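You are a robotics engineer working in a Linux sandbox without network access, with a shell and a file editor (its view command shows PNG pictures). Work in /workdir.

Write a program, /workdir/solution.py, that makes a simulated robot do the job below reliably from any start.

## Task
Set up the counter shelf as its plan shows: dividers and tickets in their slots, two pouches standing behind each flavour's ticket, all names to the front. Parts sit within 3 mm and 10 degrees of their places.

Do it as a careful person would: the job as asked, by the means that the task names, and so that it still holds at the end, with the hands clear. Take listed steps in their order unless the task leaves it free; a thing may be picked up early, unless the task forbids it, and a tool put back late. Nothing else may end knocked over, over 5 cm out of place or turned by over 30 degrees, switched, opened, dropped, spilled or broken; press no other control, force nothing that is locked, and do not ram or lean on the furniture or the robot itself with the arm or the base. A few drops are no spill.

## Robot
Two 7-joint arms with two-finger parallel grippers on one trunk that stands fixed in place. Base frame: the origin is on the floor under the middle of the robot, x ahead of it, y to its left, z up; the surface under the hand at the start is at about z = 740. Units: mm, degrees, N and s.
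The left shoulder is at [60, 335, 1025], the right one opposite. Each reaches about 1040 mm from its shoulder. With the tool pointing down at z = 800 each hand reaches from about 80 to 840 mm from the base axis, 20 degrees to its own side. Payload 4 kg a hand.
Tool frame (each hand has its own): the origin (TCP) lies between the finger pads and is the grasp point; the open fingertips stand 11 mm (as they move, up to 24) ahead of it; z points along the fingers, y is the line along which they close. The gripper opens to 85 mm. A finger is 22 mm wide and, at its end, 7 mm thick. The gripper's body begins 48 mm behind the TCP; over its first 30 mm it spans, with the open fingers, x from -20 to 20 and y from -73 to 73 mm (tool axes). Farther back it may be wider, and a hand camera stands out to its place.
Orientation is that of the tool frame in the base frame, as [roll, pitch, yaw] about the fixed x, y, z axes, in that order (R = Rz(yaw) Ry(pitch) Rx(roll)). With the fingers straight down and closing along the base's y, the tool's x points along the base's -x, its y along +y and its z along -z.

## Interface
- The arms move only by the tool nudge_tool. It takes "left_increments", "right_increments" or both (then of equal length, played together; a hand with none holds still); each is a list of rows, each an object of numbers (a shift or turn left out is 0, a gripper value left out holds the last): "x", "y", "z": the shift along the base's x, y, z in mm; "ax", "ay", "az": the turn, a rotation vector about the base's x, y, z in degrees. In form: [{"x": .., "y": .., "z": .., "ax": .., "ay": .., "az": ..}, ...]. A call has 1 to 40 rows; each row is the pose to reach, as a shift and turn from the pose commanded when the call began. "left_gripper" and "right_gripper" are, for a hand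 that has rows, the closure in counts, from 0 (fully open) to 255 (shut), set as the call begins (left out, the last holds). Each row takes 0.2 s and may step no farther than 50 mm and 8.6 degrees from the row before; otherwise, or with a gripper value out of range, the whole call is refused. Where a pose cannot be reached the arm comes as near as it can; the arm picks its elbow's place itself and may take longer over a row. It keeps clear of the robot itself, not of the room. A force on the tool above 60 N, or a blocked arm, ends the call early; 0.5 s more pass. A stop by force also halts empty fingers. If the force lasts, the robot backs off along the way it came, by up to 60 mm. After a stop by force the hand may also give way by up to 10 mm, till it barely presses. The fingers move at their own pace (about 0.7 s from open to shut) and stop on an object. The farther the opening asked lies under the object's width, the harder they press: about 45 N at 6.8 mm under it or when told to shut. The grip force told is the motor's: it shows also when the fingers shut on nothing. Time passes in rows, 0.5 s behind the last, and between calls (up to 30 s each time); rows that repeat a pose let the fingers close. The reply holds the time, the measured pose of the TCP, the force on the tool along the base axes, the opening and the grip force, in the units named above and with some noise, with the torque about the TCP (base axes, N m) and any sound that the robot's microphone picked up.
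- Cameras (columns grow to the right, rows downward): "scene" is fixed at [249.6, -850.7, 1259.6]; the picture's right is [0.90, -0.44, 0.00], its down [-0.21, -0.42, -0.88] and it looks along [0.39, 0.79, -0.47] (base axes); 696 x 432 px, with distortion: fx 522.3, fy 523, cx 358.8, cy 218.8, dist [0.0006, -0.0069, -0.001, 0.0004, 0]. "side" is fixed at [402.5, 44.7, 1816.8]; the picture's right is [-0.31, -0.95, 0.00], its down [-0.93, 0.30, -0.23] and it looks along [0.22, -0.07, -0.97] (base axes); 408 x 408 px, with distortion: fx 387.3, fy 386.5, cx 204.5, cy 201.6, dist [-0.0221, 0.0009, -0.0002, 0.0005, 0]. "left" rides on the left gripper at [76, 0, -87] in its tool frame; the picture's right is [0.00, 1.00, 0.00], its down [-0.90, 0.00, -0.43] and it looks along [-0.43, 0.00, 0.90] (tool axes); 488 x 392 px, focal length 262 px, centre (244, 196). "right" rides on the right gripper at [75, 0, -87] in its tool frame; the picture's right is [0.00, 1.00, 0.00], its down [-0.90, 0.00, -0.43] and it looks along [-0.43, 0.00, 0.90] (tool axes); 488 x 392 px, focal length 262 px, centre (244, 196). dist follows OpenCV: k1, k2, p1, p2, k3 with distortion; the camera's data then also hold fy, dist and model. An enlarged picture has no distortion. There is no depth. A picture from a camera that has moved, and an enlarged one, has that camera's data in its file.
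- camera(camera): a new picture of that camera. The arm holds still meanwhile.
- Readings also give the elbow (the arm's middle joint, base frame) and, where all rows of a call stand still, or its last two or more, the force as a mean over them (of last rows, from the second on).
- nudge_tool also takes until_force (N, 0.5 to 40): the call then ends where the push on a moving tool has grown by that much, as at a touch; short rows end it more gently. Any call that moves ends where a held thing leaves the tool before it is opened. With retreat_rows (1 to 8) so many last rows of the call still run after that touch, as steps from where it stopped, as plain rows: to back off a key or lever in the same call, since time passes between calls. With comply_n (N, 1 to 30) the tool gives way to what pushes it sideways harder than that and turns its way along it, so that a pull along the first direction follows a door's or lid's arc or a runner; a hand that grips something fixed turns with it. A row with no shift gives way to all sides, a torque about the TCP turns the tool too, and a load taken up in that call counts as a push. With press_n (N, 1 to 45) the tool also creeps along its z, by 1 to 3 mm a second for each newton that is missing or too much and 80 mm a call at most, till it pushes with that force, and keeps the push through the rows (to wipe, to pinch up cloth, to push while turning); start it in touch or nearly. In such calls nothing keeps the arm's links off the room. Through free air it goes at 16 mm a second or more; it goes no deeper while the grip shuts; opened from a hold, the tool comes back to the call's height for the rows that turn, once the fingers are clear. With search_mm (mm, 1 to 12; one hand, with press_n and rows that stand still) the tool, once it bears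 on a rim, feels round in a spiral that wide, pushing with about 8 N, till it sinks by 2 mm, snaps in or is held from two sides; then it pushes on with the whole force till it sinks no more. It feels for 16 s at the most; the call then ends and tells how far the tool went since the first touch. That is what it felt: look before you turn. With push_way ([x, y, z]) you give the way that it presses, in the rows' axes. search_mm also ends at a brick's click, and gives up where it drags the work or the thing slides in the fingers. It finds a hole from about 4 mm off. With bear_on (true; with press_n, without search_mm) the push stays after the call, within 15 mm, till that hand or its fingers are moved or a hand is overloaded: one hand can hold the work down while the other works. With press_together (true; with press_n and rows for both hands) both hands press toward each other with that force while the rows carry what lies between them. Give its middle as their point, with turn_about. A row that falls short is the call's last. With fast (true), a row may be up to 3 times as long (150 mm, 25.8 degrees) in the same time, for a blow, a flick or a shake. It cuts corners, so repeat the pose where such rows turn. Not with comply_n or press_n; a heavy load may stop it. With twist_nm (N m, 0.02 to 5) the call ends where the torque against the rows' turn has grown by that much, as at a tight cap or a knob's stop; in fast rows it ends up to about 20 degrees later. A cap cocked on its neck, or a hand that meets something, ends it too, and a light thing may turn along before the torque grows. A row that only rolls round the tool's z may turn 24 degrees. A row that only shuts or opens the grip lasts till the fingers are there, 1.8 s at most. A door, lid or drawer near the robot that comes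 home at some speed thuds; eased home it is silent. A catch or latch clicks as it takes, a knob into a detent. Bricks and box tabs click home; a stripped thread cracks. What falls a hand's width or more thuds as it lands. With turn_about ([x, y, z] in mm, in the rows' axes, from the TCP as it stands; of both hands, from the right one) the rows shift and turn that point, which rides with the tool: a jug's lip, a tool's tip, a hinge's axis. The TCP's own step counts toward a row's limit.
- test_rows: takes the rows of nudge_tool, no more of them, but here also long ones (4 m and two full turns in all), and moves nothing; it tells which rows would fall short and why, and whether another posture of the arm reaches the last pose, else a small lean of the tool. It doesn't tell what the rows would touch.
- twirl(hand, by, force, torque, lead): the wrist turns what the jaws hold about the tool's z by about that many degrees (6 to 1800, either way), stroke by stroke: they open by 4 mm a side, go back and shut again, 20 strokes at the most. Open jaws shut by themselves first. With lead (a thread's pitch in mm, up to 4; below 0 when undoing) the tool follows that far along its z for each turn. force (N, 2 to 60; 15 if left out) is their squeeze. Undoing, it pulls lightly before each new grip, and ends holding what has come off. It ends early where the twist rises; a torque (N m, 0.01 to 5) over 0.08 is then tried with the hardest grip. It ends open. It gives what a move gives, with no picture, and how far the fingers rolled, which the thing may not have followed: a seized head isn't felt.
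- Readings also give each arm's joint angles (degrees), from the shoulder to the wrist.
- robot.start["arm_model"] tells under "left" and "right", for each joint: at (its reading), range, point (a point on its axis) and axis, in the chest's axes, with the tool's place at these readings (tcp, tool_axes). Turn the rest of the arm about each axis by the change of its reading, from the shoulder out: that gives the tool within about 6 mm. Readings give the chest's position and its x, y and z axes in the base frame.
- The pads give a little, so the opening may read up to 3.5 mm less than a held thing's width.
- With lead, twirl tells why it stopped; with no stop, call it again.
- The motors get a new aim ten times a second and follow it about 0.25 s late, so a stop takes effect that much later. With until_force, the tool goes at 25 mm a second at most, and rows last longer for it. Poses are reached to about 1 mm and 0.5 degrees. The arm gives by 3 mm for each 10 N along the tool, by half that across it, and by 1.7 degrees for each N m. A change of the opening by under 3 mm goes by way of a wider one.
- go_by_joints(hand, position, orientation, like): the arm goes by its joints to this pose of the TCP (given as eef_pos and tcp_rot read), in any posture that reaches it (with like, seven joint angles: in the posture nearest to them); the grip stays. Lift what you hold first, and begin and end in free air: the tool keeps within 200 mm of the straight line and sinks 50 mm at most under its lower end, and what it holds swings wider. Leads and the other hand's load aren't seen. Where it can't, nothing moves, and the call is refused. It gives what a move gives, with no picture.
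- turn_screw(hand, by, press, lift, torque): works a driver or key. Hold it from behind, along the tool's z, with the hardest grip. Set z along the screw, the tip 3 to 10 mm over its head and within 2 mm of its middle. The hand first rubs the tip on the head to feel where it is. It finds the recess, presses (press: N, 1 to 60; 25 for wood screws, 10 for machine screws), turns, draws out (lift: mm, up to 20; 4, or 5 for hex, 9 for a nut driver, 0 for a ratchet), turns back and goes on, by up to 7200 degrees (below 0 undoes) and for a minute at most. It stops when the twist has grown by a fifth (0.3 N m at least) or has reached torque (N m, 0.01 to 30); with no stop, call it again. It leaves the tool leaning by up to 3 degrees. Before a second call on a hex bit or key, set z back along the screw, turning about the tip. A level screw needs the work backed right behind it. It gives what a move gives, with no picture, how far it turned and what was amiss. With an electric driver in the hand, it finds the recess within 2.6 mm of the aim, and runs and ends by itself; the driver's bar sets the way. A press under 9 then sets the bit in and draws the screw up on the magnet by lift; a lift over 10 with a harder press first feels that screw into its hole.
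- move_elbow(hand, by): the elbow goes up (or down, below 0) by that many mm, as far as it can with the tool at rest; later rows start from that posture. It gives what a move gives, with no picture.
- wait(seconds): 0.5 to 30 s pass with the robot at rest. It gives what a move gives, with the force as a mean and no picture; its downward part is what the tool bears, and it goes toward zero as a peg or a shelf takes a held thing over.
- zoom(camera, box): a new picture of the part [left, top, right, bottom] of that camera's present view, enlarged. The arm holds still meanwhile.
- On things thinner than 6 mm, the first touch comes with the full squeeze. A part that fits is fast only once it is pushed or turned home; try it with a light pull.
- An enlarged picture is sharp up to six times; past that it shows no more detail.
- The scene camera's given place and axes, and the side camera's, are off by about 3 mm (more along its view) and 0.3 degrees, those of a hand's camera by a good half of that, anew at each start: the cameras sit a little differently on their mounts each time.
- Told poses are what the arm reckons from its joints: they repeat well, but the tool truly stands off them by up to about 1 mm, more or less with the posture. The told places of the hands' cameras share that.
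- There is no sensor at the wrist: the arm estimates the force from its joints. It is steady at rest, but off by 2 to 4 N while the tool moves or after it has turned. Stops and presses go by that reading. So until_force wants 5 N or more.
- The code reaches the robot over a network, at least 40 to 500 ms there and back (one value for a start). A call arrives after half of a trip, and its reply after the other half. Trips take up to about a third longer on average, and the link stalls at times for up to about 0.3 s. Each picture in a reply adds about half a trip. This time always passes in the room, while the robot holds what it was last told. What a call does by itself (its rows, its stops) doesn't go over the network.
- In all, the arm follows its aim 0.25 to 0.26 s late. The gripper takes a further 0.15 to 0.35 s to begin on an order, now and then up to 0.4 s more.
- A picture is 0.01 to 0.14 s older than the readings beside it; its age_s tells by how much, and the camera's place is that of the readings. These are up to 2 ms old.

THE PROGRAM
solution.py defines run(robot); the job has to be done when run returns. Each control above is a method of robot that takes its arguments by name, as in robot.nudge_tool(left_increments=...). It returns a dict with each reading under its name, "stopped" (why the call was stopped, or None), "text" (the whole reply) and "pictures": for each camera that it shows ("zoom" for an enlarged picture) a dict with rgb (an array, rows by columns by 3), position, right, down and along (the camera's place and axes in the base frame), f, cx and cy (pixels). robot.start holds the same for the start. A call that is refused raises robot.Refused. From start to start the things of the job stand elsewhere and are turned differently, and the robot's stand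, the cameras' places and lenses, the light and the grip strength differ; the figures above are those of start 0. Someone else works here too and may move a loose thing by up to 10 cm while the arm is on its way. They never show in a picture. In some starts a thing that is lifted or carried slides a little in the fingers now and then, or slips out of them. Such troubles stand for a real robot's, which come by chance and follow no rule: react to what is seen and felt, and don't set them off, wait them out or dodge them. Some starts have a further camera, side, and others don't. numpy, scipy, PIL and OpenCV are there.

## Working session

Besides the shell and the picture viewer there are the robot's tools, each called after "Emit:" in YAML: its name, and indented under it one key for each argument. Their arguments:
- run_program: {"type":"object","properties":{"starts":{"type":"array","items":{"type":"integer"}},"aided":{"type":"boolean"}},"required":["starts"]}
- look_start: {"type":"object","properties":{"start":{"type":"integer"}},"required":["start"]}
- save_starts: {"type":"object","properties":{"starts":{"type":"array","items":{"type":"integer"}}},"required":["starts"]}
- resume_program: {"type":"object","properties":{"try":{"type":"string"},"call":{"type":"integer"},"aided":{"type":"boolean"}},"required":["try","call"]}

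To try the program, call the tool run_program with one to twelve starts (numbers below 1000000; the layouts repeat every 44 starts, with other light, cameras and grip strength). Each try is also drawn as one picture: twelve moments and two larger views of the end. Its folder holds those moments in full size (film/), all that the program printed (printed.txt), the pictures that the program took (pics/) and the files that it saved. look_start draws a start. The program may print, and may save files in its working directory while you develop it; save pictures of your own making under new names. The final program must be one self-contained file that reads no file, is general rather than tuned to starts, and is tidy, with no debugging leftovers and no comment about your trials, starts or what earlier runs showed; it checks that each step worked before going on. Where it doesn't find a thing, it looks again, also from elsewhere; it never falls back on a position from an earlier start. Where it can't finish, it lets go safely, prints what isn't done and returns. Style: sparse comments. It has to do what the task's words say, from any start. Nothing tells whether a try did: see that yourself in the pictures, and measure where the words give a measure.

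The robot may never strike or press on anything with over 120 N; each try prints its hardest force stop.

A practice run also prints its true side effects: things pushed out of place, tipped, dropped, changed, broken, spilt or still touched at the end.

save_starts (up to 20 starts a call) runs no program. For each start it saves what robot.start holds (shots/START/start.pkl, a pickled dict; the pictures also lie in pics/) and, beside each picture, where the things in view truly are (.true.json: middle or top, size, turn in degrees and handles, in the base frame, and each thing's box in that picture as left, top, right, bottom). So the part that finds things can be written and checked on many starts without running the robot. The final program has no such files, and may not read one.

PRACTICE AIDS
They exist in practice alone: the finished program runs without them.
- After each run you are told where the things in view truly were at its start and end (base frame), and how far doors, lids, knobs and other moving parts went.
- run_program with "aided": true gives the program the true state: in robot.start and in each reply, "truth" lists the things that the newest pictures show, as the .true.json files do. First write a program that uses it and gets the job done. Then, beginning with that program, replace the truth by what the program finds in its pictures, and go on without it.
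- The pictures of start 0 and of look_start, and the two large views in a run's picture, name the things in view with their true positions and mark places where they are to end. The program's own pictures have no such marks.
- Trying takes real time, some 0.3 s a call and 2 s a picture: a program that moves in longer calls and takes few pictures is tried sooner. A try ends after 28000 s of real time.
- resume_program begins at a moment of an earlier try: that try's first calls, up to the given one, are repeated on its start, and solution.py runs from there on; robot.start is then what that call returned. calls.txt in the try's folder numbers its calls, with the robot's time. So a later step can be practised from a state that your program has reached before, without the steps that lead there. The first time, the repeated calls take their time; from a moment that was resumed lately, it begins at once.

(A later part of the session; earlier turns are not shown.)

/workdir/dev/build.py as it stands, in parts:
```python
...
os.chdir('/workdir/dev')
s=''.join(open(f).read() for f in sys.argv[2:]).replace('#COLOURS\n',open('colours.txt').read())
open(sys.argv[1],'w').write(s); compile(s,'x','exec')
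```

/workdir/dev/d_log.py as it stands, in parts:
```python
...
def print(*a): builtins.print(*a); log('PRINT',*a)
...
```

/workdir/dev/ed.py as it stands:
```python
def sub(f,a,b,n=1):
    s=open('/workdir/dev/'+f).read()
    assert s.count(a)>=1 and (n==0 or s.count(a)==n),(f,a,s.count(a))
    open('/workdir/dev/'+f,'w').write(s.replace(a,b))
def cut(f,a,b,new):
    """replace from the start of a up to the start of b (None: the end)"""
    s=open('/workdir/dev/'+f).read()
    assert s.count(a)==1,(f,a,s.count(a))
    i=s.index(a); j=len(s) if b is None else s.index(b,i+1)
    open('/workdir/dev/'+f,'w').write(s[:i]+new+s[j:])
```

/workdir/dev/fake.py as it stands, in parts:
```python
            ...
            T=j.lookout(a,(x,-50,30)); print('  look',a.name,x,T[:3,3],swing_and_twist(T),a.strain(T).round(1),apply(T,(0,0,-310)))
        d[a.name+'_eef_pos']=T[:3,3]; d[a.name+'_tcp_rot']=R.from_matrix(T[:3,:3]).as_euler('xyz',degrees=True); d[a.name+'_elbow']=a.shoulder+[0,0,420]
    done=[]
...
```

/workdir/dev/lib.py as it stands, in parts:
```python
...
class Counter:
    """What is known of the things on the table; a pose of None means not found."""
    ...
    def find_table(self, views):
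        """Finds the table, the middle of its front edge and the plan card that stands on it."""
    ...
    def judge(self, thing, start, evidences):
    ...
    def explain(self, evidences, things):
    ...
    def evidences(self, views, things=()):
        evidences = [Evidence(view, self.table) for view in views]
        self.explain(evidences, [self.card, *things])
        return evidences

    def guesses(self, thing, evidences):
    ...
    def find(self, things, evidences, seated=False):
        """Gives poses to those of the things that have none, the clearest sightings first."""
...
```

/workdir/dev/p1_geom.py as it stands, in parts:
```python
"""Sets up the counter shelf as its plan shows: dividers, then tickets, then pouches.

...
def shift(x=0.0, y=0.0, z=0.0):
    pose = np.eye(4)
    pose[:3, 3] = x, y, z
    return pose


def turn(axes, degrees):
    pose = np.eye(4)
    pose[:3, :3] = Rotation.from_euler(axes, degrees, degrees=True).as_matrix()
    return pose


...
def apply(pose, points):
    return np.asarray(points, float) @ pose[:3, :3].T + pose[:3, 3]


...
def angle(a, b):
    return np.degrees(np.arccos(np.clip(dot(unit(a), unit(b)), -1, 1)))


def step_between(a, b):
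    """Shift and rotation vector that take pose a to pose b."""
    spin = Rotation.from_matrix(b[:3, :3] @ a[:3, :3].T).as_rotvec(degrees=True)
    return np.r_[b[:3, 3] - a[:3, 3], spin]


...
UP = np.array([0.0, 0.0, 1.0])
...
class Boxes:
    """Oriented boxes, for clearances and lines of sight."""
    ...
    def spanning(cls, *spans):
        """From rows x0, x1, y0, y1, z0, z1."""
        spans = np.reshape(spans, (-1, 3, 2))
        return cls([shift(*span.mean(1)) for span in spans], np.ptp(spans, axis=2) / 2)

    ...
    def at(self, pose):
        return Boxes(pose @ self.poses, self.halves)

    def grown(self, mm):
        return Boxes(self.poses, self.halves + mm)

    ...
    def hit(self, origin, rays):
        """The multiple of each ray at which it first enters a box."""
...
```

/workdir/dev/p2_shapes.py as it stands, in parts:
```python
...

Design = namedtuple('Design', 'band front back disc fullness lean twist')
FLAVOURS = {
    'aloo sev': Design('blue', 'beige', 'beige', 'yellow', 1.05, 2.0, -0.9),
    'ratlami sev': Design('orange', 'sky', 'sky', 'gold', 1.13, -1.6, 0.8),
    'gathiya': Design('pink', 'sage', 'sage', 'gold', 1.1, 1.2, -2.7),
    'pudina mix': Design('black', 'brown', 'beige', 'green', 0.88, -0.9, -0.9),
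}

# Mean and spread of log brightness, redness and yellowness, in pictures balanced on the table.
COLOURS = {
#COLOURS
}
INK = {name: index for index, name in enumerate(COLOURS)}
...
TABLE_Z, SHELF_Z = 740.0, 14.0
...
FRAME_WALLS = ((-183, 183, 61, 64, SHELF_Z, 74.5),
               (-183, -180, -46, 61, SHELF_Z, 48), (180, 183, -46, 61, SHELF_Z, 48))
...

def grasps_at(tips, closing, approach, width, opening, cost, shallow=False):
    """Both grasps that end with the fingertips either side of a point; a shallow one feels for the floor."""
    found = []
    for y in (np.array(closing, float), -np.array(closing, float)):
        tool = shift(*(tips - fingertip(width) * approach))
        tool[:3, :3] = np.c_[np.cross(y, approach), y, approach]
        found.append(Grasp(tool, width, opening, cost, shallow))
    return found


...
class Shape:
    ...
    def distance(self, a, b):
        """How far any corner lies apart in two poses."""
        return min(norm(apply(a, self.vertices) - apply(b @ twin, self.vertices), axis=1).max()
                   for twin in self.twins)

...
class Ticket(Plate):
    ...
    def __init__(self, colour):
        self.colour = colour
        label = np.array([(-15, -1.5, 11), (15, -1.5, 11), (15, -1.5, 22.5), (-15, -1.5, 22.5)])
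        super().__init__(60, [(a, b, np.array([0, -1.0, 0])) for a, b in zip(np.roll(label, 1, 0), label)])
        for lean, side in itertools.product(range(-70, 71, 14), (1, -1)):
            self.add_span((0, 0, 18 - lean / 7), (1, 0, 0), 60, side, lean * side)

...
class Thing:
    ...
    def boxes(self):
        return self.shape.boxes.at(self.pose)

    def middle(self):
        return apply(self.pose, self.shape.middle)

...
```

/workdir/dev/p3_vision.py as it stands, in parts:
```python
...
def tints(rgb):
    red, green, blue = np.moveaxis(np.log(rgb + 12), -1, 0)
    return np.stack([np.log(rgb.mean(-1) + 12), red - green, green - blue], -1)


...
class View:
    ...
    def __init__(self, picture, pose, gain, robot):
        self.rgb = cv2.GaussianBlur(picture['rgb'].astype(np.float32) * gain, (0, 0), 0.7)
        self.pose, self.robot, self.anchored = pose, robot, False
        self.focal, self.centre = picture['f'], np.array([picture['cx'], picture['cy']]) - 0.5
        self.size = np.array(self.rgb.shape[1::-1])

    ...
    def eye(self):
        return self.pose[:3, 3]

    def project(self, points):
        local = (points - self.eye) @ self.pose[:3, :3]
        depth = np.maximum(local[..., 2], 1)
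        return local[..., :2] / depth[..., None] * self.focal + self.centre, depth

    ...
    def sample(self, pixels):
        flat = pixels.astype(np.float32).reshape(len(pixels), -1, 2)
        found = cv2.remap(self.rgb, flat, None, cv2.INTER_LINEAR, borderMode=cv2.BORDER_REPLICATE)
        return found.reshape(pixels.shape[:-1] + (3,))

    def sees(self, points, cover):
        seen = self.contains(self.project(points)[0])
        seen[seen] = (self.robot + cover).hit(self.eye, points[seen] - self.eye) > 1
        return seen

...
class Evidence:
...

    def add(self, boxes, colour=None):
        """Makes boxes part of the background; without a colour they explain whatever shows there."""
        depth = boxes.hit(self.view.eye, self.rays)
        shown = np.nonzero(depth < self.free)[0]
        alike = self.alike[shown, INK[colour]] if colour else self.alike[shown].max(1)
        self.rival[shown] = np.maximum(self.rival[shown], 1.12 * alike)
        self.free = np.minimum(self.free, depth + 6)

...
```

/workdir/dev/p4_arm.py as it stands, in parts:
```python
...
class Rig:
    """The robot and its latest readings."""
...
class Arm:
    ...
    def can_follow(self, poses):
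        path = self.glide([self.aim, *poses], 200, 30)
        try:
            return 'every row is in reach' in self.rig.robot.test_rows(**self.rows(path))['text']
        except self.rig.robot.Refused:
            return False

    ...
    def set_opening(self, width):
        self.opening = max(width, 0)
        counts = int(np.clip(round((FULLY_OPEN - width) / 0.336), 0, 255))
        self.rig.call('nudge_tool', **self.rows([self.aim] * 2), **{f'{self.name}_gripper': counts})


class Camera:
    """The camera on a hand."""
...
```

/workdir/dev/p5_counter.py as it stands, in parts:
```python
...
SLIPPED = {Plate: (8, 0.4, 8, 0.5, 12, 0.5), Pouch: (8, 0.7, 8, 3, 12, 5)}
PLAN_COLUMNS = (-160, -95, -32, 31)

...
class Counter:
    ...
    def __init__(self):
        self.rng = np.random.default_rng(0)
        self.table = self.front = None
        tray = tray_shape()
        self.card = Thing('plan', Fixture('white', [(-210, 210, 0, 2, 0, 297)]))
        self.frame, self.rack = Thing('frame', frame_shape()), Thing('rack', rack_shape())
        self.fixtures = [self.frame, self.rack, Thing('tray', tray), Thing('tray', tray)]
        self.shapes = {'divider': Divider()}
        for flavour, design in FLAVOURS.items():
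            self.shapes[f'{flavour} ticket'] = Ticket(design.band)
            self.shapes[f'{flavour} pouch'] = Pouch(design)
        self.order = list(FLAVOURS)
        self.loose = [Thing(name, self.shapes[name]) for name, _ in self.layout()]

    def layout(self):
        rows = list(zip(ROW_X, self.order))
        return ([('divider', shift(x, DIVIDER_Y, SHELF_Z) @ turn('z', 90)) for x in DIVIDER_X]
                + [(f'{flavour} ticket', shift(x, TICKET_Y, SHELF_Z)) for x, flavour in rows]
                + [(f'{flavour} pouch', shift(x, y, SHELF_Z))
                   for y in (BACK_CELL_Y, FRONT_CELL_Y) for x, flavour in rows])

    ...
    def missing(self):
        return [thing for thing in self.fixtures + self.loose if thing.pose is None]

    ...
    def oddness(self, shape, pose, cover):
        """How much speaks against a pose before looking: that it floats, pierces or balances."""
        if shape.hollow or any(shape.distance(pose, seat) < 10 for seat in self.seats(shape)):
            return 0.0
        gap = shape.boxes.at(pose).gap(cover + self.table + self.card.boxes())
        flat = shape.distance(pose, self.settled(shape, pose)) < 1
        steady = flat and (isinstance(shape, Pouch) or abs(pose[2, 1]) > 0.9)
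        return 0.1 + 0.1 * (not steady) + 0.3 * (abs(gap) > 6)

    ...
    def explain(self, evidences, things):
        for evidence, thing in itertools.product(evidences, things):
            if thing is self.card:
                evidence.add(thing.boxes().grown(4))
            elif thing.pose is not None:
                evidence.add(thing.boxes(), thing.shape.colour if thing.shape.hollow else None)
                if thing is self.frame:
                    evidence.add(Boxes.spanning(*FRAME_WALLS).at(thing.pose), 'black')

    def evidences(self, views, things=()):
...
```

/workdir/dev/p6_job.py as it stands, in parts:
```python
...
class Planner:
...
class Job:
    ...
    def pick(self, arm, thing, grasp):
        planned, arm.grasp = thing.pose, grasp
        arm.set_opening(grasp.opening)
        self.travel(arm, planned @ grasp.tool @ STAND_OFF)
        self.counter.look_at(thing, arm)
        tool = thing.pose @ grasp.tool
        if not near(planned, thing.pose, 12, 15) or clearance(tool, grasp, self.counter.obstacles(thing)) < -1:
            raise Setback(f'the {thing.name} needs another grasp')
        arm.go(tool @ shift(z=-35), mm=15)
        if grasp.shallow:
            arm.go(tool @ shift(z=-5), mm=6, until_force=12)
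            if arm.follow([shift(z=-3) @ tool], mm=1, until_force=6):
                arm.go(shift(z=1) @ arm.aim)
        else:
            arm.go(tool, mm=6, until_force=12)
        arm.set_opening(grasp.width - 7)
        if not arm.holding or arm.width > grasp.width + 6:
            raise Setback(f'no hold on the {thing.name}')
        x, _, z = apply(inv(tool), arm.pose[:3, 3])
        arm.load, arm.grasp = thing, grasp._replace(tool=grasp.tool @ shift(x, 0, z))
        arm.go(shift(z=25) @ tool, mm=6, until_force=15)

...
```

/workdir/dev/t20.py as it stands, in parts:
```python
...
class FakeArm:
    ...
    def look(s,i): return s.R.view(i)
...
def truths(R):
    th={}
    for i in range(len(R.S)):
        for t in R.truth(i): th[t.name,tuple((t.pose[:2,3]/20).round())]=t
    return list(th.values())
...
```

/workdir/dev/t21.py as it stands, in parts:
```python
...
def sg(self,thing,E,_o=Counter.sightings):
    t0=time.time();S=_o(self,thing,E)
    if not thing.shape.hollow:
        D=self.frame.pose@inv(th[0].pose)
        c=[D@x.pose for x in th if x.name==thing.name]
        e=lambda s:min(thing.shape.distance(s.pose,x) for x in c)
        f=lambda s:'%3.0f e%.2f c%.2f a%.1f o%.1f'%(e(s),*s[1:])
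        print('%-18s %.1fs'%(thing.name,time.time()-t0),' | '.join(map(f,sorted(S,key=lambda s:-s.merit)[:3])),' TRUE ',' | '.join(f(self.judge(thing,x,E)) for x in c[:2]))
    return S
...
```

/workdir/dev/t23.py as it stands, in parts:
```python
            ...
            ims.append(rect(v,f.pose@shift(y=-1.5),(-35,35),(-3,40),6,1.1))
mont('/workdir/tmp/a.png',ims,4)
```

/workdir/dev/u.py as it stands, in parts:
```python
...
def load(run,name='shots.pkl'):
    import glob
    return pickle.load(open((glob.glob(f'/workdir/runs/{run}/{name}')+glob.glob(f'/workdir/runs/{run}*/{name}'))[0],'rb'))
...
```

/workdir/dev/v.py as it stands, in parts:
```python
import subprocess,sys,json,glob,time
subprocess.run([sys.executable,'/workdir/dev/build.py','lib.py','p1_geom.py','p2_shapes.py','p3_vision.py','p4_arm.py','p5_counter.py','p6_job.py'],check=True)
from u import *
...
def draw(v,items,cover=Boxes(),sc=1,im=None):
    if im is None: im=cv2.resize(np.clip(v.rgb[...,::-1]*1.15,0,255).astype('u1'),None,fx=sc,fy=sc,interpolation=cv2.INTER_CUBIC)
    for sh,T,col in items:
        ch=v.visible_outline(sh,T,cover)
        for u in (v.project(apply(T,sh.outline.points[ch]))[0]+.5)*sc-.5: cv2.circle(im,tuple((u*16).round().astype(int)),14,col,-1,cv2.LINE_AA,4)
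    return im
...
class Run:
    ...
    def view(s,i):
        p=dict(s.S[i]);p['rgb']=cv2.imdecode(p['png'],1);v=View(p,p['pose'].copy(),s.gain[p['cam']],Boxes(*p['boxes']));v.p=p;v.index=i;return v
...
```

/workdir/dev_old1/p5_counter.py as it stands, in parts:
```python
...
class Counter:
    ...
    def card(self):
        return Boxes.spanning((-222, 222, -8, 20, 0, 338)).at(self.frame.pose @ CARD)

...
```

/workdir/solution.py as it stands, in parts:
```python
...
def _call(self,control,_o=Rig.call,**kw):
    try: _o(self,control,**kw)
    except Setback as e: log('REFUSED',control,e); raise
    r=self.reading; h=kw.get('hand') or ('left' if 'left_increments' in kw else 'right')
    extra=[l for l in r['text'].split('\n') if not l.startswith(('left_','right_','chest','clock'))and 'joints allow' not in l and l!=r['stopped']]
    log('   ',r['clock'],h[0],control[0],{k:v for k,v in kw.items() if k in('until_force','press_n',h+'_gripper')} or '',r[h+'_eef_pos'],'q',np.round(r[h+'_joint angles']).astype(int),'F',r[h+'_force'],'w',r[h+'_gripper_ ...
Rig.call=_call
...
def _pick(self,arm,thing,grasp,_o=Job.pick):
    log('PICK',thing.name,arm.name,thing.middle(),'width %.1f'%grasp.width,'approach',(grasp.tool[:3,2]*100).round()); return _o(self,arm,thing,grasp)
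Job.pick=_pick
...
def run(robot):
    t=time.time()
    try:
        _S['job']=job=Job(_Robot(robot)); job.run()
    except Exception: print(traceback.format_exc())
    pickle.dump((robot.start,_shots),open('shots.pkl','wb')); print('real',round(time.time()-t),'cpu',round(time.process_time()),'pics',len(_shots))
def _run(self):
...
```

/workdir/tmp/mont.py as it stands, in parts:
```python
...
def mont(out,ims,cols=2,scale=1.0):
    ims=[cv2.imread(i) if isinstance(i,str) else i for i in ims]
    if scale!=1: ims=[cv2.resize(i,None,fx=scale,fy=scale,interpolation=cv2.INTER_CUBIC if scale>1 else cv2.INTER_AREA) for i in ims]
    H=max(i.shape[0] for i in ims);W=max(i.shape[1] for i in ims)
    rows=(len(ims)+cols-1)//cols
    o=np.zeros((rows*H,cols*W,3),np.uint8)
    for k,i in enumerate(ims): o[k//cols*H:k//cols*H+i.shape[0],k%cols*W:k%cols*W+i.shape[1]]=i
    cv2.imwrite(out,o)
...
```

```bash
from ed import *
sub('p4_arm.py','''    def calibrate(self):''','''    def balanced_look(self):
        """A wide view of the table, which also sets the colour balance of all later views."""
        view = self.look()
        gain = balance(view.rgb)
        view.rgb, self.gain = view.rgb * gain, self.gain * gain
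        return view

    def calibrate(self):''')
sub('p5_counter.py','''    def known(self, without=None):''','''    def empty_places(self):
        return [place for place in self.places() if not any(thing.fills(place) for thing in self.loose)]

    def spare(self, shape):
        """The things of a shape that are found, but not in a place of theirs."""
        places = self.places()
        return [thing for thing in self.known()
                if thing.shape is shape and not any(map(thing.fills, places))]

    def in_the_way(self, boxes, without=None):
        return [thing for thing in self.known(without)
                if thing in self.loose and thing.boxes().gap(boxes) < 0]

    def strays(self):
        """The things in or on the frame that aren't in their places, highest first."""
        room = Boxes.spanning((-180, 180, -66, 61, SHELF_Z, 150)).at(self.frame.pose)
        strays = [thing for thing in self.in_the_way(room) if thing in self.spare(thing.shape)]
        return sorted(strays, key=lambda thing: -thing.middle()[2])

    def known(self, without=None):''')
sub('p2_shapes.py','''    def surroundings(self, mm):''','''    def fills(self, place):
        middle = shift(*self.shape.middle)
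        return (self.shape is place.shape and self.pose is not None and
                any(near(self.pose @ twin @ middle, place.pose @ middle, 2.5, 8) for twin in self.shape.twins))

    def surroundings(self, mm):''')
EOF
cat > t20.py <<'EOF'
from v import *
class FakeArm:
    def __init__(s,R): s.R=R; s.error=np.eye(4); s.camera=s
    def look(s,i): return s.R.view(i)
    def correct(s,c): pass
def truths(R):
    th={}
    for i in range(len(R.S)):
        for t in R.truth(i): th[t.name,tuple((t.pose[:2,3]/20).round())]=t
    return list(th.values())
def err(t,th,D):
    c=[x for x in th if x.name==t.name]
    return None if t.pose is None else (min(t.shape.distance(t.pose,D@x.pose) for x in c) if c else -1)
def show(c,th): return ' '.join('  --' if e is None else '%4.1f'%e for e in [err(t,th,shift(*(c.frame.pose-th[0].pose)[:3,3])) for t in c.fixtures+c.loose])
if __name__=='__main__':
  ims=[]
  for n in sys.argv[1:]:
    R=Run('009_start'+n);c=Counter();th=truths(R)
    W=[R.view(2),R.view(3)];c.find_table(W);c.read_plan(W)
    c.find([c.frame],c.evidences(W));e=c.frame.shape.distance(c.frame.pose,th[0].pose);c.frame.pose=th[0].pose
    V=[c.look(FakeArm(R),i) for i in range(4,16)]
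    t0=time.time();c.take_stock(V,4);print(n,'%4.1f'%e,show(c,th),'%.0fs'%(time.time()-t0),flush=True)
    E=c.evidences(V,c.fixtures);print('  merit',' '*19,' '.join('  --' if t.pose is None else '%4.2f'%c.judge(t,t.pose,E).merit for t in c.loose))
    E=c.evidences([c.look(FakeArm(R),i) for i in (2,3)]);m=[c.judge(t,t.pose,E).merit for t in c.fixtures];c.explain(E,c.fixtures)
    print('  wide ',' '.join('%4.2f'%x for x in m+[0 if t.pose is None else c.judge(t,t.pose,E).merit for t in c.loose]))
EOF
export OMP_NUM_THREADS=1; (python3 t20.py 6 7 8 11 12 > /tmp/o1 2>&1 &) ; sleep 3; python3 t20.py 17 22 25 26 29 30 > /tmp/o2 2>&1; sleep 5; cat /tmp/o1 /tmp/o2
```

```text
6  4.9  0.0 -1.0 -1.0 -1.0  1.5  2.4  2.2  1.0  0.2  0.8   --  1.2  2.6  1.3  2.5  1.0  2.5  4.2  2.9 24s
  merit                     1.20 1.03 1.03 1.06 0.99 1.05   -- 1.07 1.13 1.12 0.99 0.97 0.88 1.05 0.84
  wide  0.93 0.93 1.12 1.20 1.02 1.23 1.20 0.92 1.09 0.99 0.00 0.89 1.12 1.06 0.75 0.82 0.26 0.99 0.79
7 11.2  0.0 -1.0 -1.0 -1.0  1.1  2.7  2.0  2.4  3.7  2.4   --  1.4  1.8  1.0  1.1  1.2  2.5  4.1  2.6 33s
  merit                     1.09 1.08 0.97 0.81 0.85 0.84   -- 0.94 0.89 1.07 1.01 0.87 0.84 0.78 0.81
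  wide  0.96 0.98 1.17 1.23 1.25 1.05 1.22 0.86 1.06 0.93 0.00 0.56 1.08 0.92 0.88 1.06 0.73 1.13 0.75
8  2.7  0.0 -1.0 -1.0 -1.0  0.7  0.9  0.3  1.3  0.8  0.9   --  1.7  1.9  1.2  2.6  2.0  2.6  4.0  1.7 47s
  merit                     1.13 1.09 1.04 0.87 0.82 0.98   -- 1.06 1.05 1.17 0.87 0.92 0.81 0.98 0.88
  wide  1.04 1.07 1.00 1.14 1.26 1.11 1.23 0.93 0.94 0.91 0.00 0.79 1.08 1.09 0.79 1.07 0.77 1.13 0.95
11  6.5  0.0 -1.0 -1.0 -1.0  1.4  1.7  1.2  2.3  1.1  1.6  0.7  1.8  2.4  2.6  1.9  2.0  1.9  4.3  3.1 29s
  merit                     1.18 1.12 1.05 0.94 1.01 0.99 0.77 1.07 1.07 1.12 0.97 1.02 0.90 1.12 0.83
  wide  1.07 1.08 0.84 1.18 1.13 1.27 1.22 0.89 0.92 0.74 0.66 0.96 1.19 1.17 1.05 0.92 0.57 1.09 0.87
12  5.7  0.0 -1.0 -1.0 -1.0  0.6  1.2  0.6  0.6  0.9  1.0   --  2.5  3.1  1.4  1.2  1.6  2.6  4.2  2.8 34s
  merit                     1.25 1.08 1.04 1.02 0.88 1.03   -- 1.09 1.03 1.16 0.92 0.87 0.81 0.96 0.89
  wide  1.05 1.05 1.19 1.22 1.28 1.16 1.14 0.91 1.14 0.88 0.00 0.80 1.17 1.09 0.91 0.95 0.70 1.24 0.78
17  3.2  0.0 -1.0 -1.0 -1.0  2.1  2.0  2.0  2.6  2.4  3.0   --  3.3  3.6  2.7  1.3  1.1  3.6  4.4  4.8 38s
  merit                     1.15 1.03 1.00 0.73 0.67 0.74   -- 0.94 0.93 1.02 0.73 0.97 0.88 0.99 0.66
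  wide  1.03 1.06 1.21 1.24 1.23 1.15 1.16 0.96 1.05 0.86 0.00 0.96 1.14 1.14 0.50 1.06 0.71 1.12 0.71
22  3.5  0.0 -1.0 -1.0 -1.0  1.5  1.3  1.8  1.0  1.5  1.2  1.4  0.7  2.7  1.5  2.5  2.3  3.2  4.3  2.3 28s
  merit                     1.21 1.09 1.00 1.04 0.98 1.05 0.73 1.10 1.10 1.16 1.00 1.04 0.86 1.08 0.89
  wide  0.99 1.03 1.06 1.21 1.24 1.17 1.07 0.92 0.99 0.81 0.44 1.00 1.12 1.09 0.78 0.88 0.57 1.13 0.88
25  6.1  0.0 -1.0 -1.0 -1.0  3.1  1.2  1.7  1.5  1.6  0.8 201.2  0.5  2.2  1.0  5.1  2.0  1.7  4.7  3.3 28s
  merit                     0.94 0.85 0.84 0.84 0.97 0.96 0.79 0.98 0.92 1.13 0.88 0.94 0.73 0.99 0.82
  wide  0.95 1.03 1.26 1.08 1.10 0.96 1.05 0.83 1.02 0.89 0.82 0.64 1.14 1.01 0.81 0.87 0.58 1.15 0.87
26  1.9  0.0 -1.0 -1.0 -1.0  0.6  0.4  0.8  0.7  1.4  0.8  1.3  2.2  3.9  1.2  0.6  1.2  2.0  4.0  2.4 29s
  merit                     1.21 1.10 1.08 1.06 1.03 1.08 0.75 1.07 1.05 1.19 1.00 1.05 0.90 1.07 0.83
  wide  1.02 1.09 1.12 1.29 1.08 1.02 1.03 0.89 1.11 0.96 0.51 0.95 1.16 1.17 0.84 0.84 0.51 1.21 0.92
29  1.5  0.0 -1.0 -1.0 -1.0  1.2  1.0  1.1  1.2  0.7  1.5  0.8  1.2  2.9  1.8  1.4  2.6  3.2  4.0  2.6 29s
  merit                     1.11 1.10 1.04 1.04 1.02 1.02 0.74 1.00 0.98 1.13 1.02 0.92 0.88 1.01 0.77
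  wide  1.00 1.04 1.11 1.27 1.01 1.22 1.22 0.89 1.06 0.93 0.56 0.96 1.14 1.07 0.88 0.79 0.43 1.07 0.79
30  2.6  0.0 -1.0 -1.0 -1.0  0.9  0.5  1.5  2.1  1.6  2.5  1.5  1.1  2.7  4.1  1.5  1.4  3.2  1.0  2.6 33s
  merit                     1.06 1.01 0.96 1.04 1.03 1.00 0.76 1.07 1.11 1.10 1.03 1.06 0.87 1.09 0.87
  wide  0.95 1.00 1.22 1.12 1.25 0.98 1.11 0.83 1.04 0.96 0.35 0.94 1.17 1.13 0.85 0.87 0.57 0.97 0.79
```

```bash
cd /workdir/dev && cat > t24.py <<'EOF'
from t20 import *
ims=[]
for n in sys.argv[1:]:
    R=Run('009_start'+n);c=Counter();th=truths(R)
    W=[R.view(2),R.view(3)];c.find_table(W);c.frame.pose=th[0].pose
    V=[c.look(FakeArm(R),i) for i in range(4,16)]
    E=c.evidences(V,[c.frame]);c.find(c.fixtures,E)
    pool=list(th)
    for t in c.loose:
        x=next(x for x in pool if x.name==t.name);pool.remove(x);t.pose=x.pose
    t=c.loose[6];T=t.pose
    P=np.vstack([v.sample(v.project(p[v.sees(p,c.boxes(t))])[0]) for v in V for p in [apply(T,t.shape.PLAIN)] if v.sees(p,c.boxes(t)).any()])
    print(n,tints(P).mean(0),tints(P).std(0))
    t.pose=None;c.explain(E,c.loose)
    f=lambda s:'%3.0f e%.2f c%.2f a%.1f o%.1f'%(t.shape.distance(s.pose,T),*s[1:])
    S=sorted([c.judge(t,g,E) for g in c.guesses(t,E)],key=lambda s:-s.merit)
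    print(f(c.judge(t,T,E)),'||',' | '.join(map(f,S[:4])))
    ims+=[draw(v,[(t.shape,s.pose,col) for s,col in zip(S,((0,255,0),(0,0,255),(255,0,0)))]) for v in (V[0],V[8],V[9])]
mont('/workdir/tmp/a.png',ims,3)
EOF
python3 t24.py 25 8 17
```

```text
25 [3.69 0.23 0.22] [0.25 0.04 0.11]
  1 e0.69 c-0.13 a1.1 o0.0 || 313 e0.80 c-0.01 a0.1 o0.5 | 223 e0.71 c-0.00 a0.1 o0.5 | 120 e0.74 c-0.12 a0.1 o0.5 | 106 e0.70 c-0.10 a0.1 o0.5
8 [3.72 0.25 0.21] [0.32 0.05 0.09]
  1 e0.71 c-0.13 a1.2 o0.0 || 373 e0.89 c0.50 a0.0 o0.5 | 234 e0.81 c0.02 a0.1 o0.5 | 291 e0.63 c0.25 a0.0 o0.5 | 173 e0.78 c-0.39 a0.0 o0.5
17 [3.79 0.24 0.22] [0.37 0.07 0.08]
  3 e0.64 c-0.23 a1.2 o0.0 || 103 e0.83 c0.18 a0.1 o0.5 | 133 e0.29 c-0.34 a0.1 o0.1 | 427 e0.00 c0.00 a0.0 o0.1 | 367 e0.35 c-0.83 a1.0 o0.1
```

View /workdir/tmp/a.png

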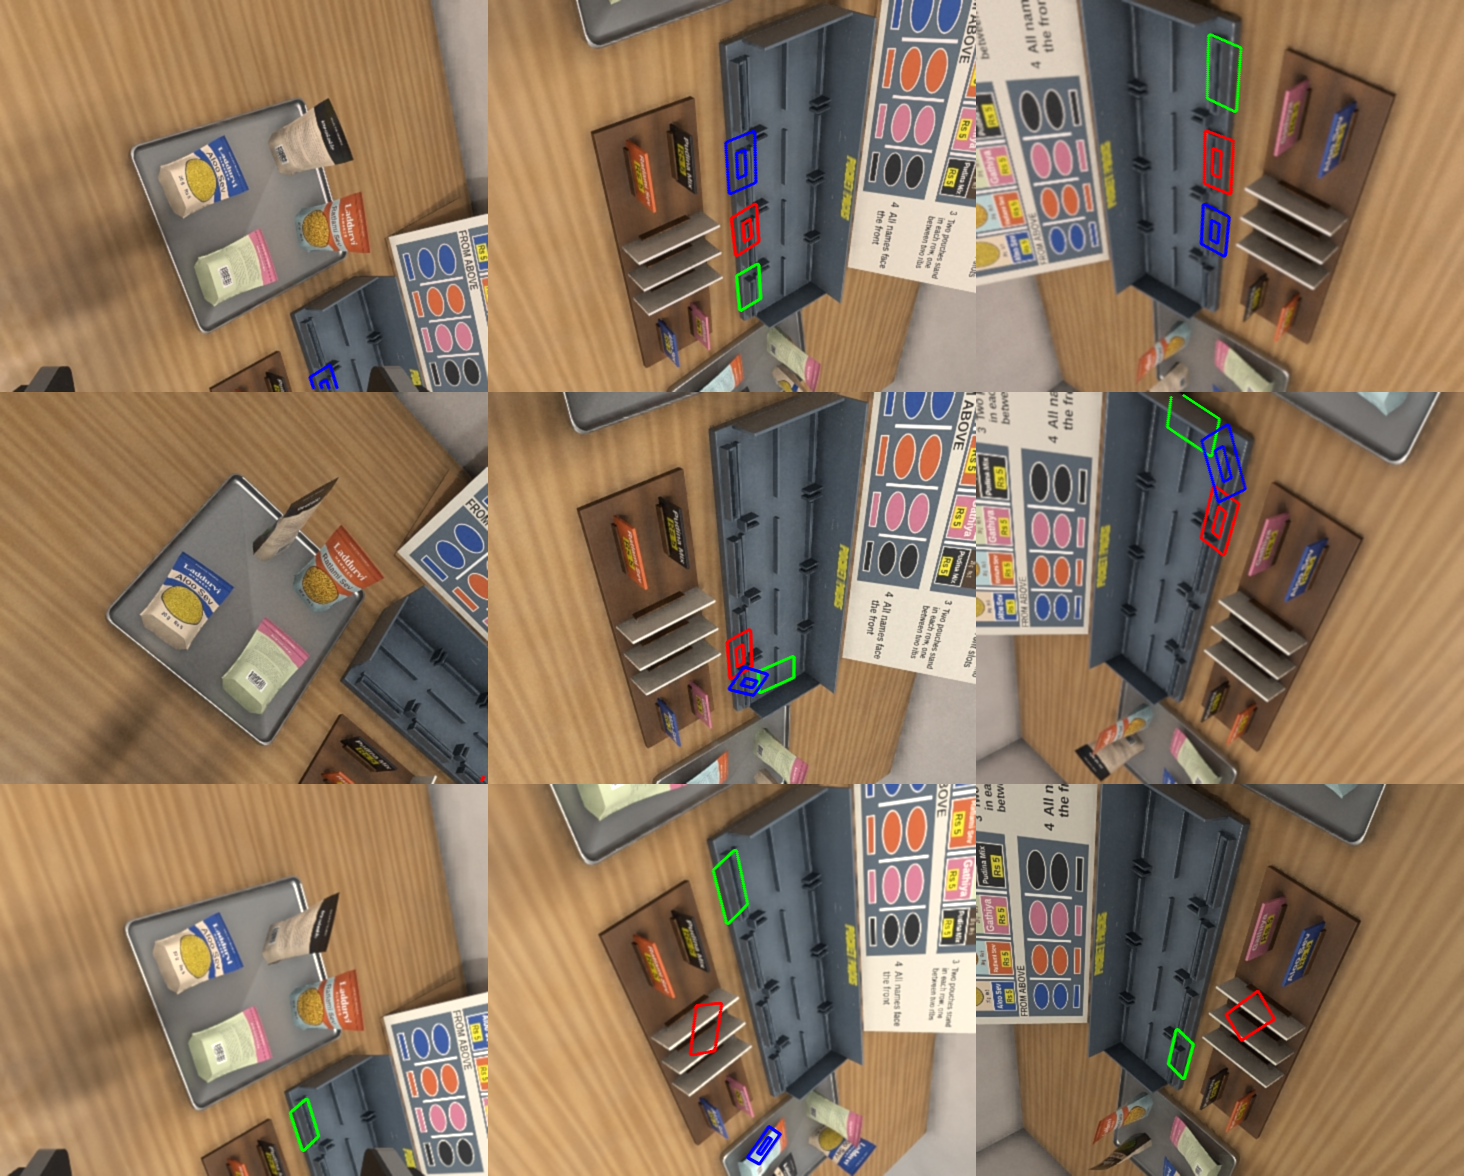

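```bash
cd /workdir/dev && python3 - <<'EOF'
from ed import *
sub('colours.txt',"    'blue':","    'soot': (3.60, 0.15, 0.13, 0.28, 0.15, 0.035),\n    'blue':")
sub('p2_shapes.py',"'band front back disc","'ticket band front back disc")
sub('p2_shapes.py',"Design('blue',","Design('blue', 'blue',")
sub('p2_shapes.py',"Design('orange',","Design('orange', 'orange',")
sub('p2_shapes.py',"Design('pink',","Design('pink', 'pink',")
sub('p2_shapes.py',"Design('black',","Design('soot', 'black',")
sub('p5_counter.py',"Ticket(design.band)","Ticket(design.ticket)")
sub('p2_shapes.py','''        for lean, side in itertools.product(range(-70, 71, 14), (1, -1)):''','''        self.skin.areas[(self.skin.normals[:, 1] < -0.5) & (abs(self.skin.points[:, 2] - 28) < 4)] = 0
        for lean, side in itertools.product(range(-70, 71, 14), (1, -1)):''')
sub('p5_counter.py','''        return 0.1 + 0.1 * (not steady) + 0.3 * (abs(gap) > 6)''','''        give = 5 if isinstance(shape, Pouch) else 1.5
        return 0.1 + 0.1 * (not steady) + np.interp(gap, (-give - 4, -give, 4, 8), (0.35, 0, 0, 0.3))''')
sub('p5_counter.py','''                if thing is self.frame:
                    evidence.add(Boxes.spanning(*FRAME_WALLS).at(thing.pose), 'black')
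''','''                if thing is self.frame:
                    evidence.add(FRAME_IN_SHADE.at(thing.pose), ('black', 'soot', 'brown'))
''')
sub('p5_counter.py',"evidence.add(thing.boxes(), thing.shape.colour if thing.shape.hollow else None)","evidence.add(thing.boxes(), [thing.shape.colour] if thing.shape.hollow else COLOURS)")
sub('p5_counter.py','''PLAN_COLUMNS =''','''FRAME_IN_SHADE = Boxes.spanning(*FRAME_WALLS, (-183, 183, -64, -63, 0, SHELF_Z), (-183, -182, -64, 64, 0, SHELF_Z),
                                (182, 183, -64, 64, 0, SHELF_Z)).grown(2)
PLAN_COLUMNS =''')
cut('p3_vision.py','    def add(self, boxes','        self.rival[shown]','''    def add(self, boxes, colours=COLOURS):
        """Makes boxes part of the background, as far as they show one of the colours."""
        depth = boxes.hit(self.view.eye, self.rays)
        shown = np.nonzero(depth < self.free)[0]
        alike = self.alike[shown][:, [INK[colour] for colour in colours]].max(1)
''')
EOF
export OMP_NUM_THREADS=1; (python3 t20.py 6 7 8 12 > /tmp/o1 2>&1 &) ; sleep 3; python3 t20.py 17 22 25 30 > /tmp/o2 2>&1; sleep 5; cat /tmp/o1 /tmp/o2
cat > d_log.py <<'EOF'


# ---- development only
import pickle, time, traceback, builtins
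_log=open('log.txt','w'); _shots=[]; _S={'truth':{}, 'tag':'', 'job':None,'frame':None}
np.set_printoptions(precision=1,suppress=True,linewidth=200)
def log(*a): builtins.print(*a,file=_log,flush=True)
def print(*a): builtins.print(*[str(x)[:90] if 'Traceback' not in str(x) else x for x in a]); log('PRINT',*a)
def _call(self,control,_o=Rig.call,**kw):
    try: _o(self,control,**kw)
    except Setback as e: log('REFUSED',control,e); raise
    r=self.reading; h=kw.get('hand') or ('left' if 'left_increments' in kw else 'right')
    extra=[l for l in r['text'].split('\n') if not l.startswith(('left_','right_','chest','clock'))and 'joints allow' not in l]
    log('   ',r['clock'],h[0],control[0],{k:v for k,v in kw.items() if k in('until_force','press_n',h+'_gripper')} or '',r[h+'_eef_pos'],'q',np.round(r[h+'_joint angles']).astype(int),'E',round(r[h+'_elbow'][0]),round(r[h+'_elbow'][1]),'F',r[h+'_force'],'w',r[h+'_gripper_width'],r[h+'_gripper_force'],*extra)
Rig.call=_call
class _Robot:
    def __init__(s,r): s.r=r
    def __getattr__(s,n):
        f=getattr(s.r,n)
        if n=='test_rows':
            def g(**k):
                r=f(**k)
                if 'every row is in reach' not in r['text']: log('    TEST',r['text'][:300].replace('\n',' | '))
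                return r
            return g
        if n not in('camera','zoom'): return f
        def g(**k):
            r=f(**k); _S['last']=r; return r
        return g
def _look(self,points=None,_o=Camera.look):
    v=_o(self,points); r=_S['last']; p=dict(list(r['pictures'].values())[0]); arms=self.arm.rig.arms
    p['png']=cv2.imencode('.jpg',p.pop('rgb'),[cv2.IMWRITE_JPEG_QUALITY,97,cv2.IMWRITE_JPEG_SAMPLING_FACTOR,cv2.IMWRITE_JPEG_SAMPLING_FACTOR_444])[1]
    c=_S['job'].counter
    p.update(cam=self.arm.name,tag=_S['tag'],truth=r.get('truth'),pose=v.pose.copy(),gain=self.gain,boxes=(v.robot.poses,v.robot.halves),
        T={a.name:a.pose for a in arms},w={a.name:a.width for a in arms},hold={a.name:(c.loose.index(a.load),tuple(a.grasp)) for a in arms if a.load},
        known=[(t.name,t.pose) for t in c.fixtures+c.loose],clock=self.arm.rig.reading['clock'],card=c.card.pose,front=c.front,table=c.table and (c.table.poses,c.table.halves),
        reading={k:x for k,x in self.arm.rig.reading.items() if k.startswith(('left_','right_'))})
    for t in p['truth'] or ():
        if 'frame' in t['name']: _S['frame']=tpose(t)
    v.truth=p['truth']; v.index=len(_shots); _shots.append(p); return v
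Camera.look=_look
def tname(t): return t['name'].replace('small ','').replace('row ','').replace('counter shelf ','')
def tpose(t):
    c=shift(*t['centre'])@turn('z',t['yaw']);c[2,3]=740
    return c
def _err(c,thing,pose,n=2):
    T=[t for p in _shots[-n:] for t in p['truth'] or () if tname(t)==thing.name]
    if pose is None: return 'LOST '+str([(t['centre'],t['yaw'],t['tilt']) for t in T[:3]])
    m=apply(inv(c.frame.pose)@pose,thing.shape.middle);s='at %s up %s'%(m,(pose[2,:3]*100).round())
    if not T or _S['frame'] is None: return s
    t=min(T,key=lambda t:norm(apply(inv(_S['frame']),t['centre'])-m))
    return s+' ERR %s true yaw %d tilt %d est tilt %.0f'%(m-apply(inv(_S['frame']),t['centre']),t['yaw'],t['tilt'],angle(pose[:3,2],UP))
def _judge(self,*a,_o=Counter.judge):
    s=_o(self,*a);_S.setdefault('j',[]).append(s);return s
Counter.judge=_judge
def _look_at(self,thing,arm,_o=Counter.look_at):
    _S['tag']=('at',self.loose.index(thing),arm.name);_S['j']=[];i=len(_shots)
    try: return _o(self,thing,arm)
    finally: _S['tag']='';log('  AT',i,thing.name,_err(self,thing,thing.pose),' '.join('e%.2f c%.2f o%.1f'%(s.edges,s.colour,s.oddness) for s in _S['j']),'anchor',step_between(inv(arm.error)@arm.pose,arm.pose))
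Counter.look_at=_look_at
def _look_load(self,arm,_o=Counter.look_at_load):
    _S['tag']=('load',self.loose.index(arm.load),arm.name);g=arm.grasp.tool;i=len(_shots);r=_o(self,arm);_S['tag']=''
    log('  LOAD',i,arm.load.name,_err(self,arm.load,arm.load.pose),'change',step_between(np.eye(4),inv(arm.grasp.tool)@g),['%.2f'%f.support for f in r or ()],'anchor',step_between(inv(arm.error)@arm.pose,arm.pose));return r
Counter.look_at_load=_look_load
def _stock(self,views,*a,_o=Counter.take_stock,**k):
    before=[t.pose for t in self.fixtures+self.loose];t0=time.process_time();_o(self,views,*a,**k)
    log('STOCK',views[0].index,len(views),'anchored',sum(v.anchored for v in views),'%.0fs'%(time.process_time()-t0),'missing',[t.name for t in self.missing()])
    for b,t in zip(before,self.fixtures+self.loose):
        if b is not t.pose and self.frame.pose is not None: log('  NEW',t.name,_err(self,t,t.pose,len(views)))
Counter.take_stock=_stock
def _attempt(self,c,_o=Job.attempt):
    log('CARRY',c.thing.name,c.arm.name,c.thing.middle(),'width %.1f'%c.grasp.width,'approach',(c.grasp.tool[:3,2]*100).round(),'to',apply(inv(self.counter.frame.pose)@c.target,c.thing.shape.middle),'up',(c.target[2,:3]*100).round(),'cost %.1f'%c.cost); return _o(self,c)
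Job.attempt=_attempt
def _carry(self,thing,goal,*a,_o=Planner.carry):
    t=time.process_time(); c=_o(self,thing,goal,*a)
    log('  PLAN',thing.name,thing.middle(),goal is not None,c and ('%.1f'%c.cost,c.arm.name),'%.1fs'%(time.process_time()-t)); return c
Planner.carry=_carry
def _verdict(robot):
    T={}
    for cam in ('left','right','scene'):
        for t in robot.camera(camera=cam).get('truth') or (): T[t['name'],tuple(np.round(np.array(t['centre'])))]=t
    if not T: return
    F=[tpose(t) for t in T.values() if 'frame' in t['name']][0];c=Counter();out=[];worst=0
    for name,pose in c.layout():
        m=apply(pose,c.shapes[name].middle);L=[t for t in T.values() if tname(t)==name]
        if not L: out.append(name+' unseen');continue
        t=min(L,key=lambda t:norm(apply(inv(F),t['centre'])-m));e=apply(inv(F),t['centre'])-m
        y=(t['yaw']-np.degrees(np.arctan2(F[1,0],F[0,0]))+90)%(180 if name=='divider' else 360)-90
        log('FINAL',name,e,y,t['tilt']);worst=max(worst,norm(e))
        if norm(e)>2.6 or abs(y)>7 or min(t['tilt'],180-t['tilt'] if name=='divider' else 999)>7: out.append('%s %s %d %d'%(name,e,y,t['tilt']))
    builtins.print('VERDICT worst %.1f'%worst,out or 'OK');log('VERDICT worst %.1f'%worst,out or 'OK')
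def run(robot):
    t=time.time()
    try:
        _S['job']=job=Job(_Robot(robot)); job.run()
    except Exception: print(traceback.format_exc())
    pickle.dump((robot.start,_shots),open('shots.pkl','wb')); _verdict(robot); print('real',round(time.time()-t),'cpu',round(time.process_time()),'pics',len(_shots))
EOF
cat > mk.sh <<'EOF'
#!/bin/sh
cd /workdir/dev && python3 build.py ../solution.py p1_geom.py p2_shapes.py p3_vision.py p4_arm.py p5_counter.py p6_job.py "$@" && wc -l ../solution.py
EOF
chmod +x mk.sh; ./mk.sh d_log.py; df -h /workdir | tail -1; du -sh /workdir/runs; cat fake.py
```

```text
6  4.9  0.0 -1.0 -1.0 -1.0  1.5  2.4  2.2  1.0  0.3  0.8  0.6  1.2  2.6  1.4  2.7  1.0  2.5  4.2  2.9 27s
  merit                     1.20 1.03 1.03 1.10 0.98 1.03 0.83 1.07 1.14 1.12 0.99 0.97 0.88 1.05 0.84
  wide  0.93 0.95 1.12 1.20 1.02 1.23 1.20 0.89 1.08 0.95 0.54 0.89 1.12 1.06 0.75 0.82 0.26 0.99 0.79
7 11.2  0.0 -1.0 -1.0 -1.0  1.1  2.7  2.0  2.4  3.6  2.4  2.6  1.5  1.8  1.0  1.1  1.2  2.5  4.1  2.6 43s
  merit                     1.09 1.09 0.96 0.83 0.84 0.82 0.77 0.94 0.89 1.07 1.01 0.87 0.84 0.78 0.81
  wide  0.96 1.00 1.17 1.23 1.25 1.05 1.22 0.83 1.03 0.89 0.65 0.56 1.08 0.93 0.88 1.06 0.73 1.13 0.75
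8  2.7  0.0 -1.0 -1.0 -1.0  0.7  0.9  0.3  1.2  0.8  0.9  1.0  1.7  1.9  1.2  2.6  2.0  2.8  4.0  1.7 39s
17  3.2  0.0 -1.0 -1.0 -1.0  2.1  2.0  2.0  2.6  2.3  3.0   --  3.2  3.6  2.7  1.3  1.7  3.4  4.4  4.8 48s
  merit                     1.15 1.03 1.00 0.75 0.68 0.73   -- 0.94 0.93 1.02 0.70 0.97 0.87 0.99 0.66
  wide  1.03 1.04 1.21 1.24 1.23 1.15 1.16 0.93 1.02 0.81 0.00 0.96 1.14 1.15 0.49 1.06 0.71 1.12 0.71
22  3.5  0.0 -1.0 -1.0 -1.0  1.5  1.3  1.8  1.0  1.5  1.2  1.6  0.7  2.7  1.5  2.1  2.3  3.2  4.3  2.3 28s
  merit                     1.21 1.09 1.00 1.07 0.97 1.03 0.94 1.10 1.10 1.16 0.99 1.04 0.86 1.08 0.89
  wide  0.99 1.02 1.06 1.21 1.25 1.17 1.07 0.88 0.97 0.76 0.71 1.00 1.12 1.09 0.79 0.88 0.57 1.13 0.88
25  6.1  0.0 -1.0 -1.0 -1.0  3.2  1.2  1.7  1.5  1.5  0.9  1.1  0.5  2.2  1.0  5.1  2.0  1.1  4.7  3.3 31s
  merit                     0.94 0.85 0.84 0.85 0.97 0.94 0.79 0.98 0.92 1.13 0.87 0.94 0.72 0.99 0.82
  wide  0.95 1.05 1.26 1.07 1.10 0.96 1.05 0.79 1.00 0.84 0.66 0.64 1.14 1.02 0.81 0.87 0.58 1.15 0.87
30  2.6  0.0 -1.0 -1.0 -1.0  0.9  0.5  1.5  2.1  1.5  2.5  1.4  1.1  2.7  4.1  1.3  1.4  3.3  1.4  2.6 25s
  merit                     1.06 1.00 0.96 1.07 1.03 0.98 0.94 1.07 1.11 1.10 1.02 1.06 0.87 1.09 0.87
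  wide  0.95 0.99 1.22 1.12 1.25 0.98 1.11 0.79 1.02 0.91 0.60 0.94 1.17 1.13 0.85 0.87 0.57 0.98 0.79
1760 ../solution.py
/dev/vda        252G  2.2G   79G   3% /
576M	/workdir/runs
# kinematics-free stand-in to check planning offline
import sys,pickle,json,glob,os,runpy,numpy as np
from scipy.spatial.transform import Rotation as R
os.chdir('/workdir/tmp')
m=runpy.run_path('/workdir/solution.py'); globals().update({k:v for k,v in m.items() if k!='print'})
for s in map(int,sys.argv[1:]):
    d=pickle.load(open(f'../shots/{s}/start.pkl','rb')); d['truth']=json.load(open(f'../shots/{s}/pics/000_scene.true.json'))['things']
    class Rb: start=d
    j=Job(Rb()); c=j.counter; c.take_stock([]); print('start',s,c.frame.pose[:3,3])
    if any(t.pose is None for t in c.loose): continue
    for a in j.rig.arms:
        for x in(-325,325,0):
            T=j.lookout(a,(x,-50,30)); print('  look',a.name,x,T[:3,3],swing_and_twist(T),a.strain(T).round(1),apply(T,(0,0,-310)))
        d[a.name+'_eef_pos']=T[:3,3]; d[a.name+'_tcp_rot']=R.from_matrix(T[:3,:3]).as_euler('xyz',degrees=True); d[a.name+'_elbow']=a.shoulder+[0,0,420]
    done=[]
    for p in c.places():
        for k in range(4):
            t0=time.time();cs=[x for x in (j.planner.carry(t,p.pose) for t in c.loose if t.shape is p.shape and t not in done) if x]
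            if not cs: print('  NONE',p.name);break
            x=min(cs,key=lambda x:x.cost); print('  ',p.name,round(x.cost,1),x.arm.name,round(x.grasp.width),(x.grasp.tool[:3,2]*100).round(),x.target[:3,3],x.target[:3,2],round(time.time()-t0,1)); x.thing.pose=x.target
            if norm(x.target[:3,3]-p.pose[:3,3])<1: done.append(x.thing);break
```

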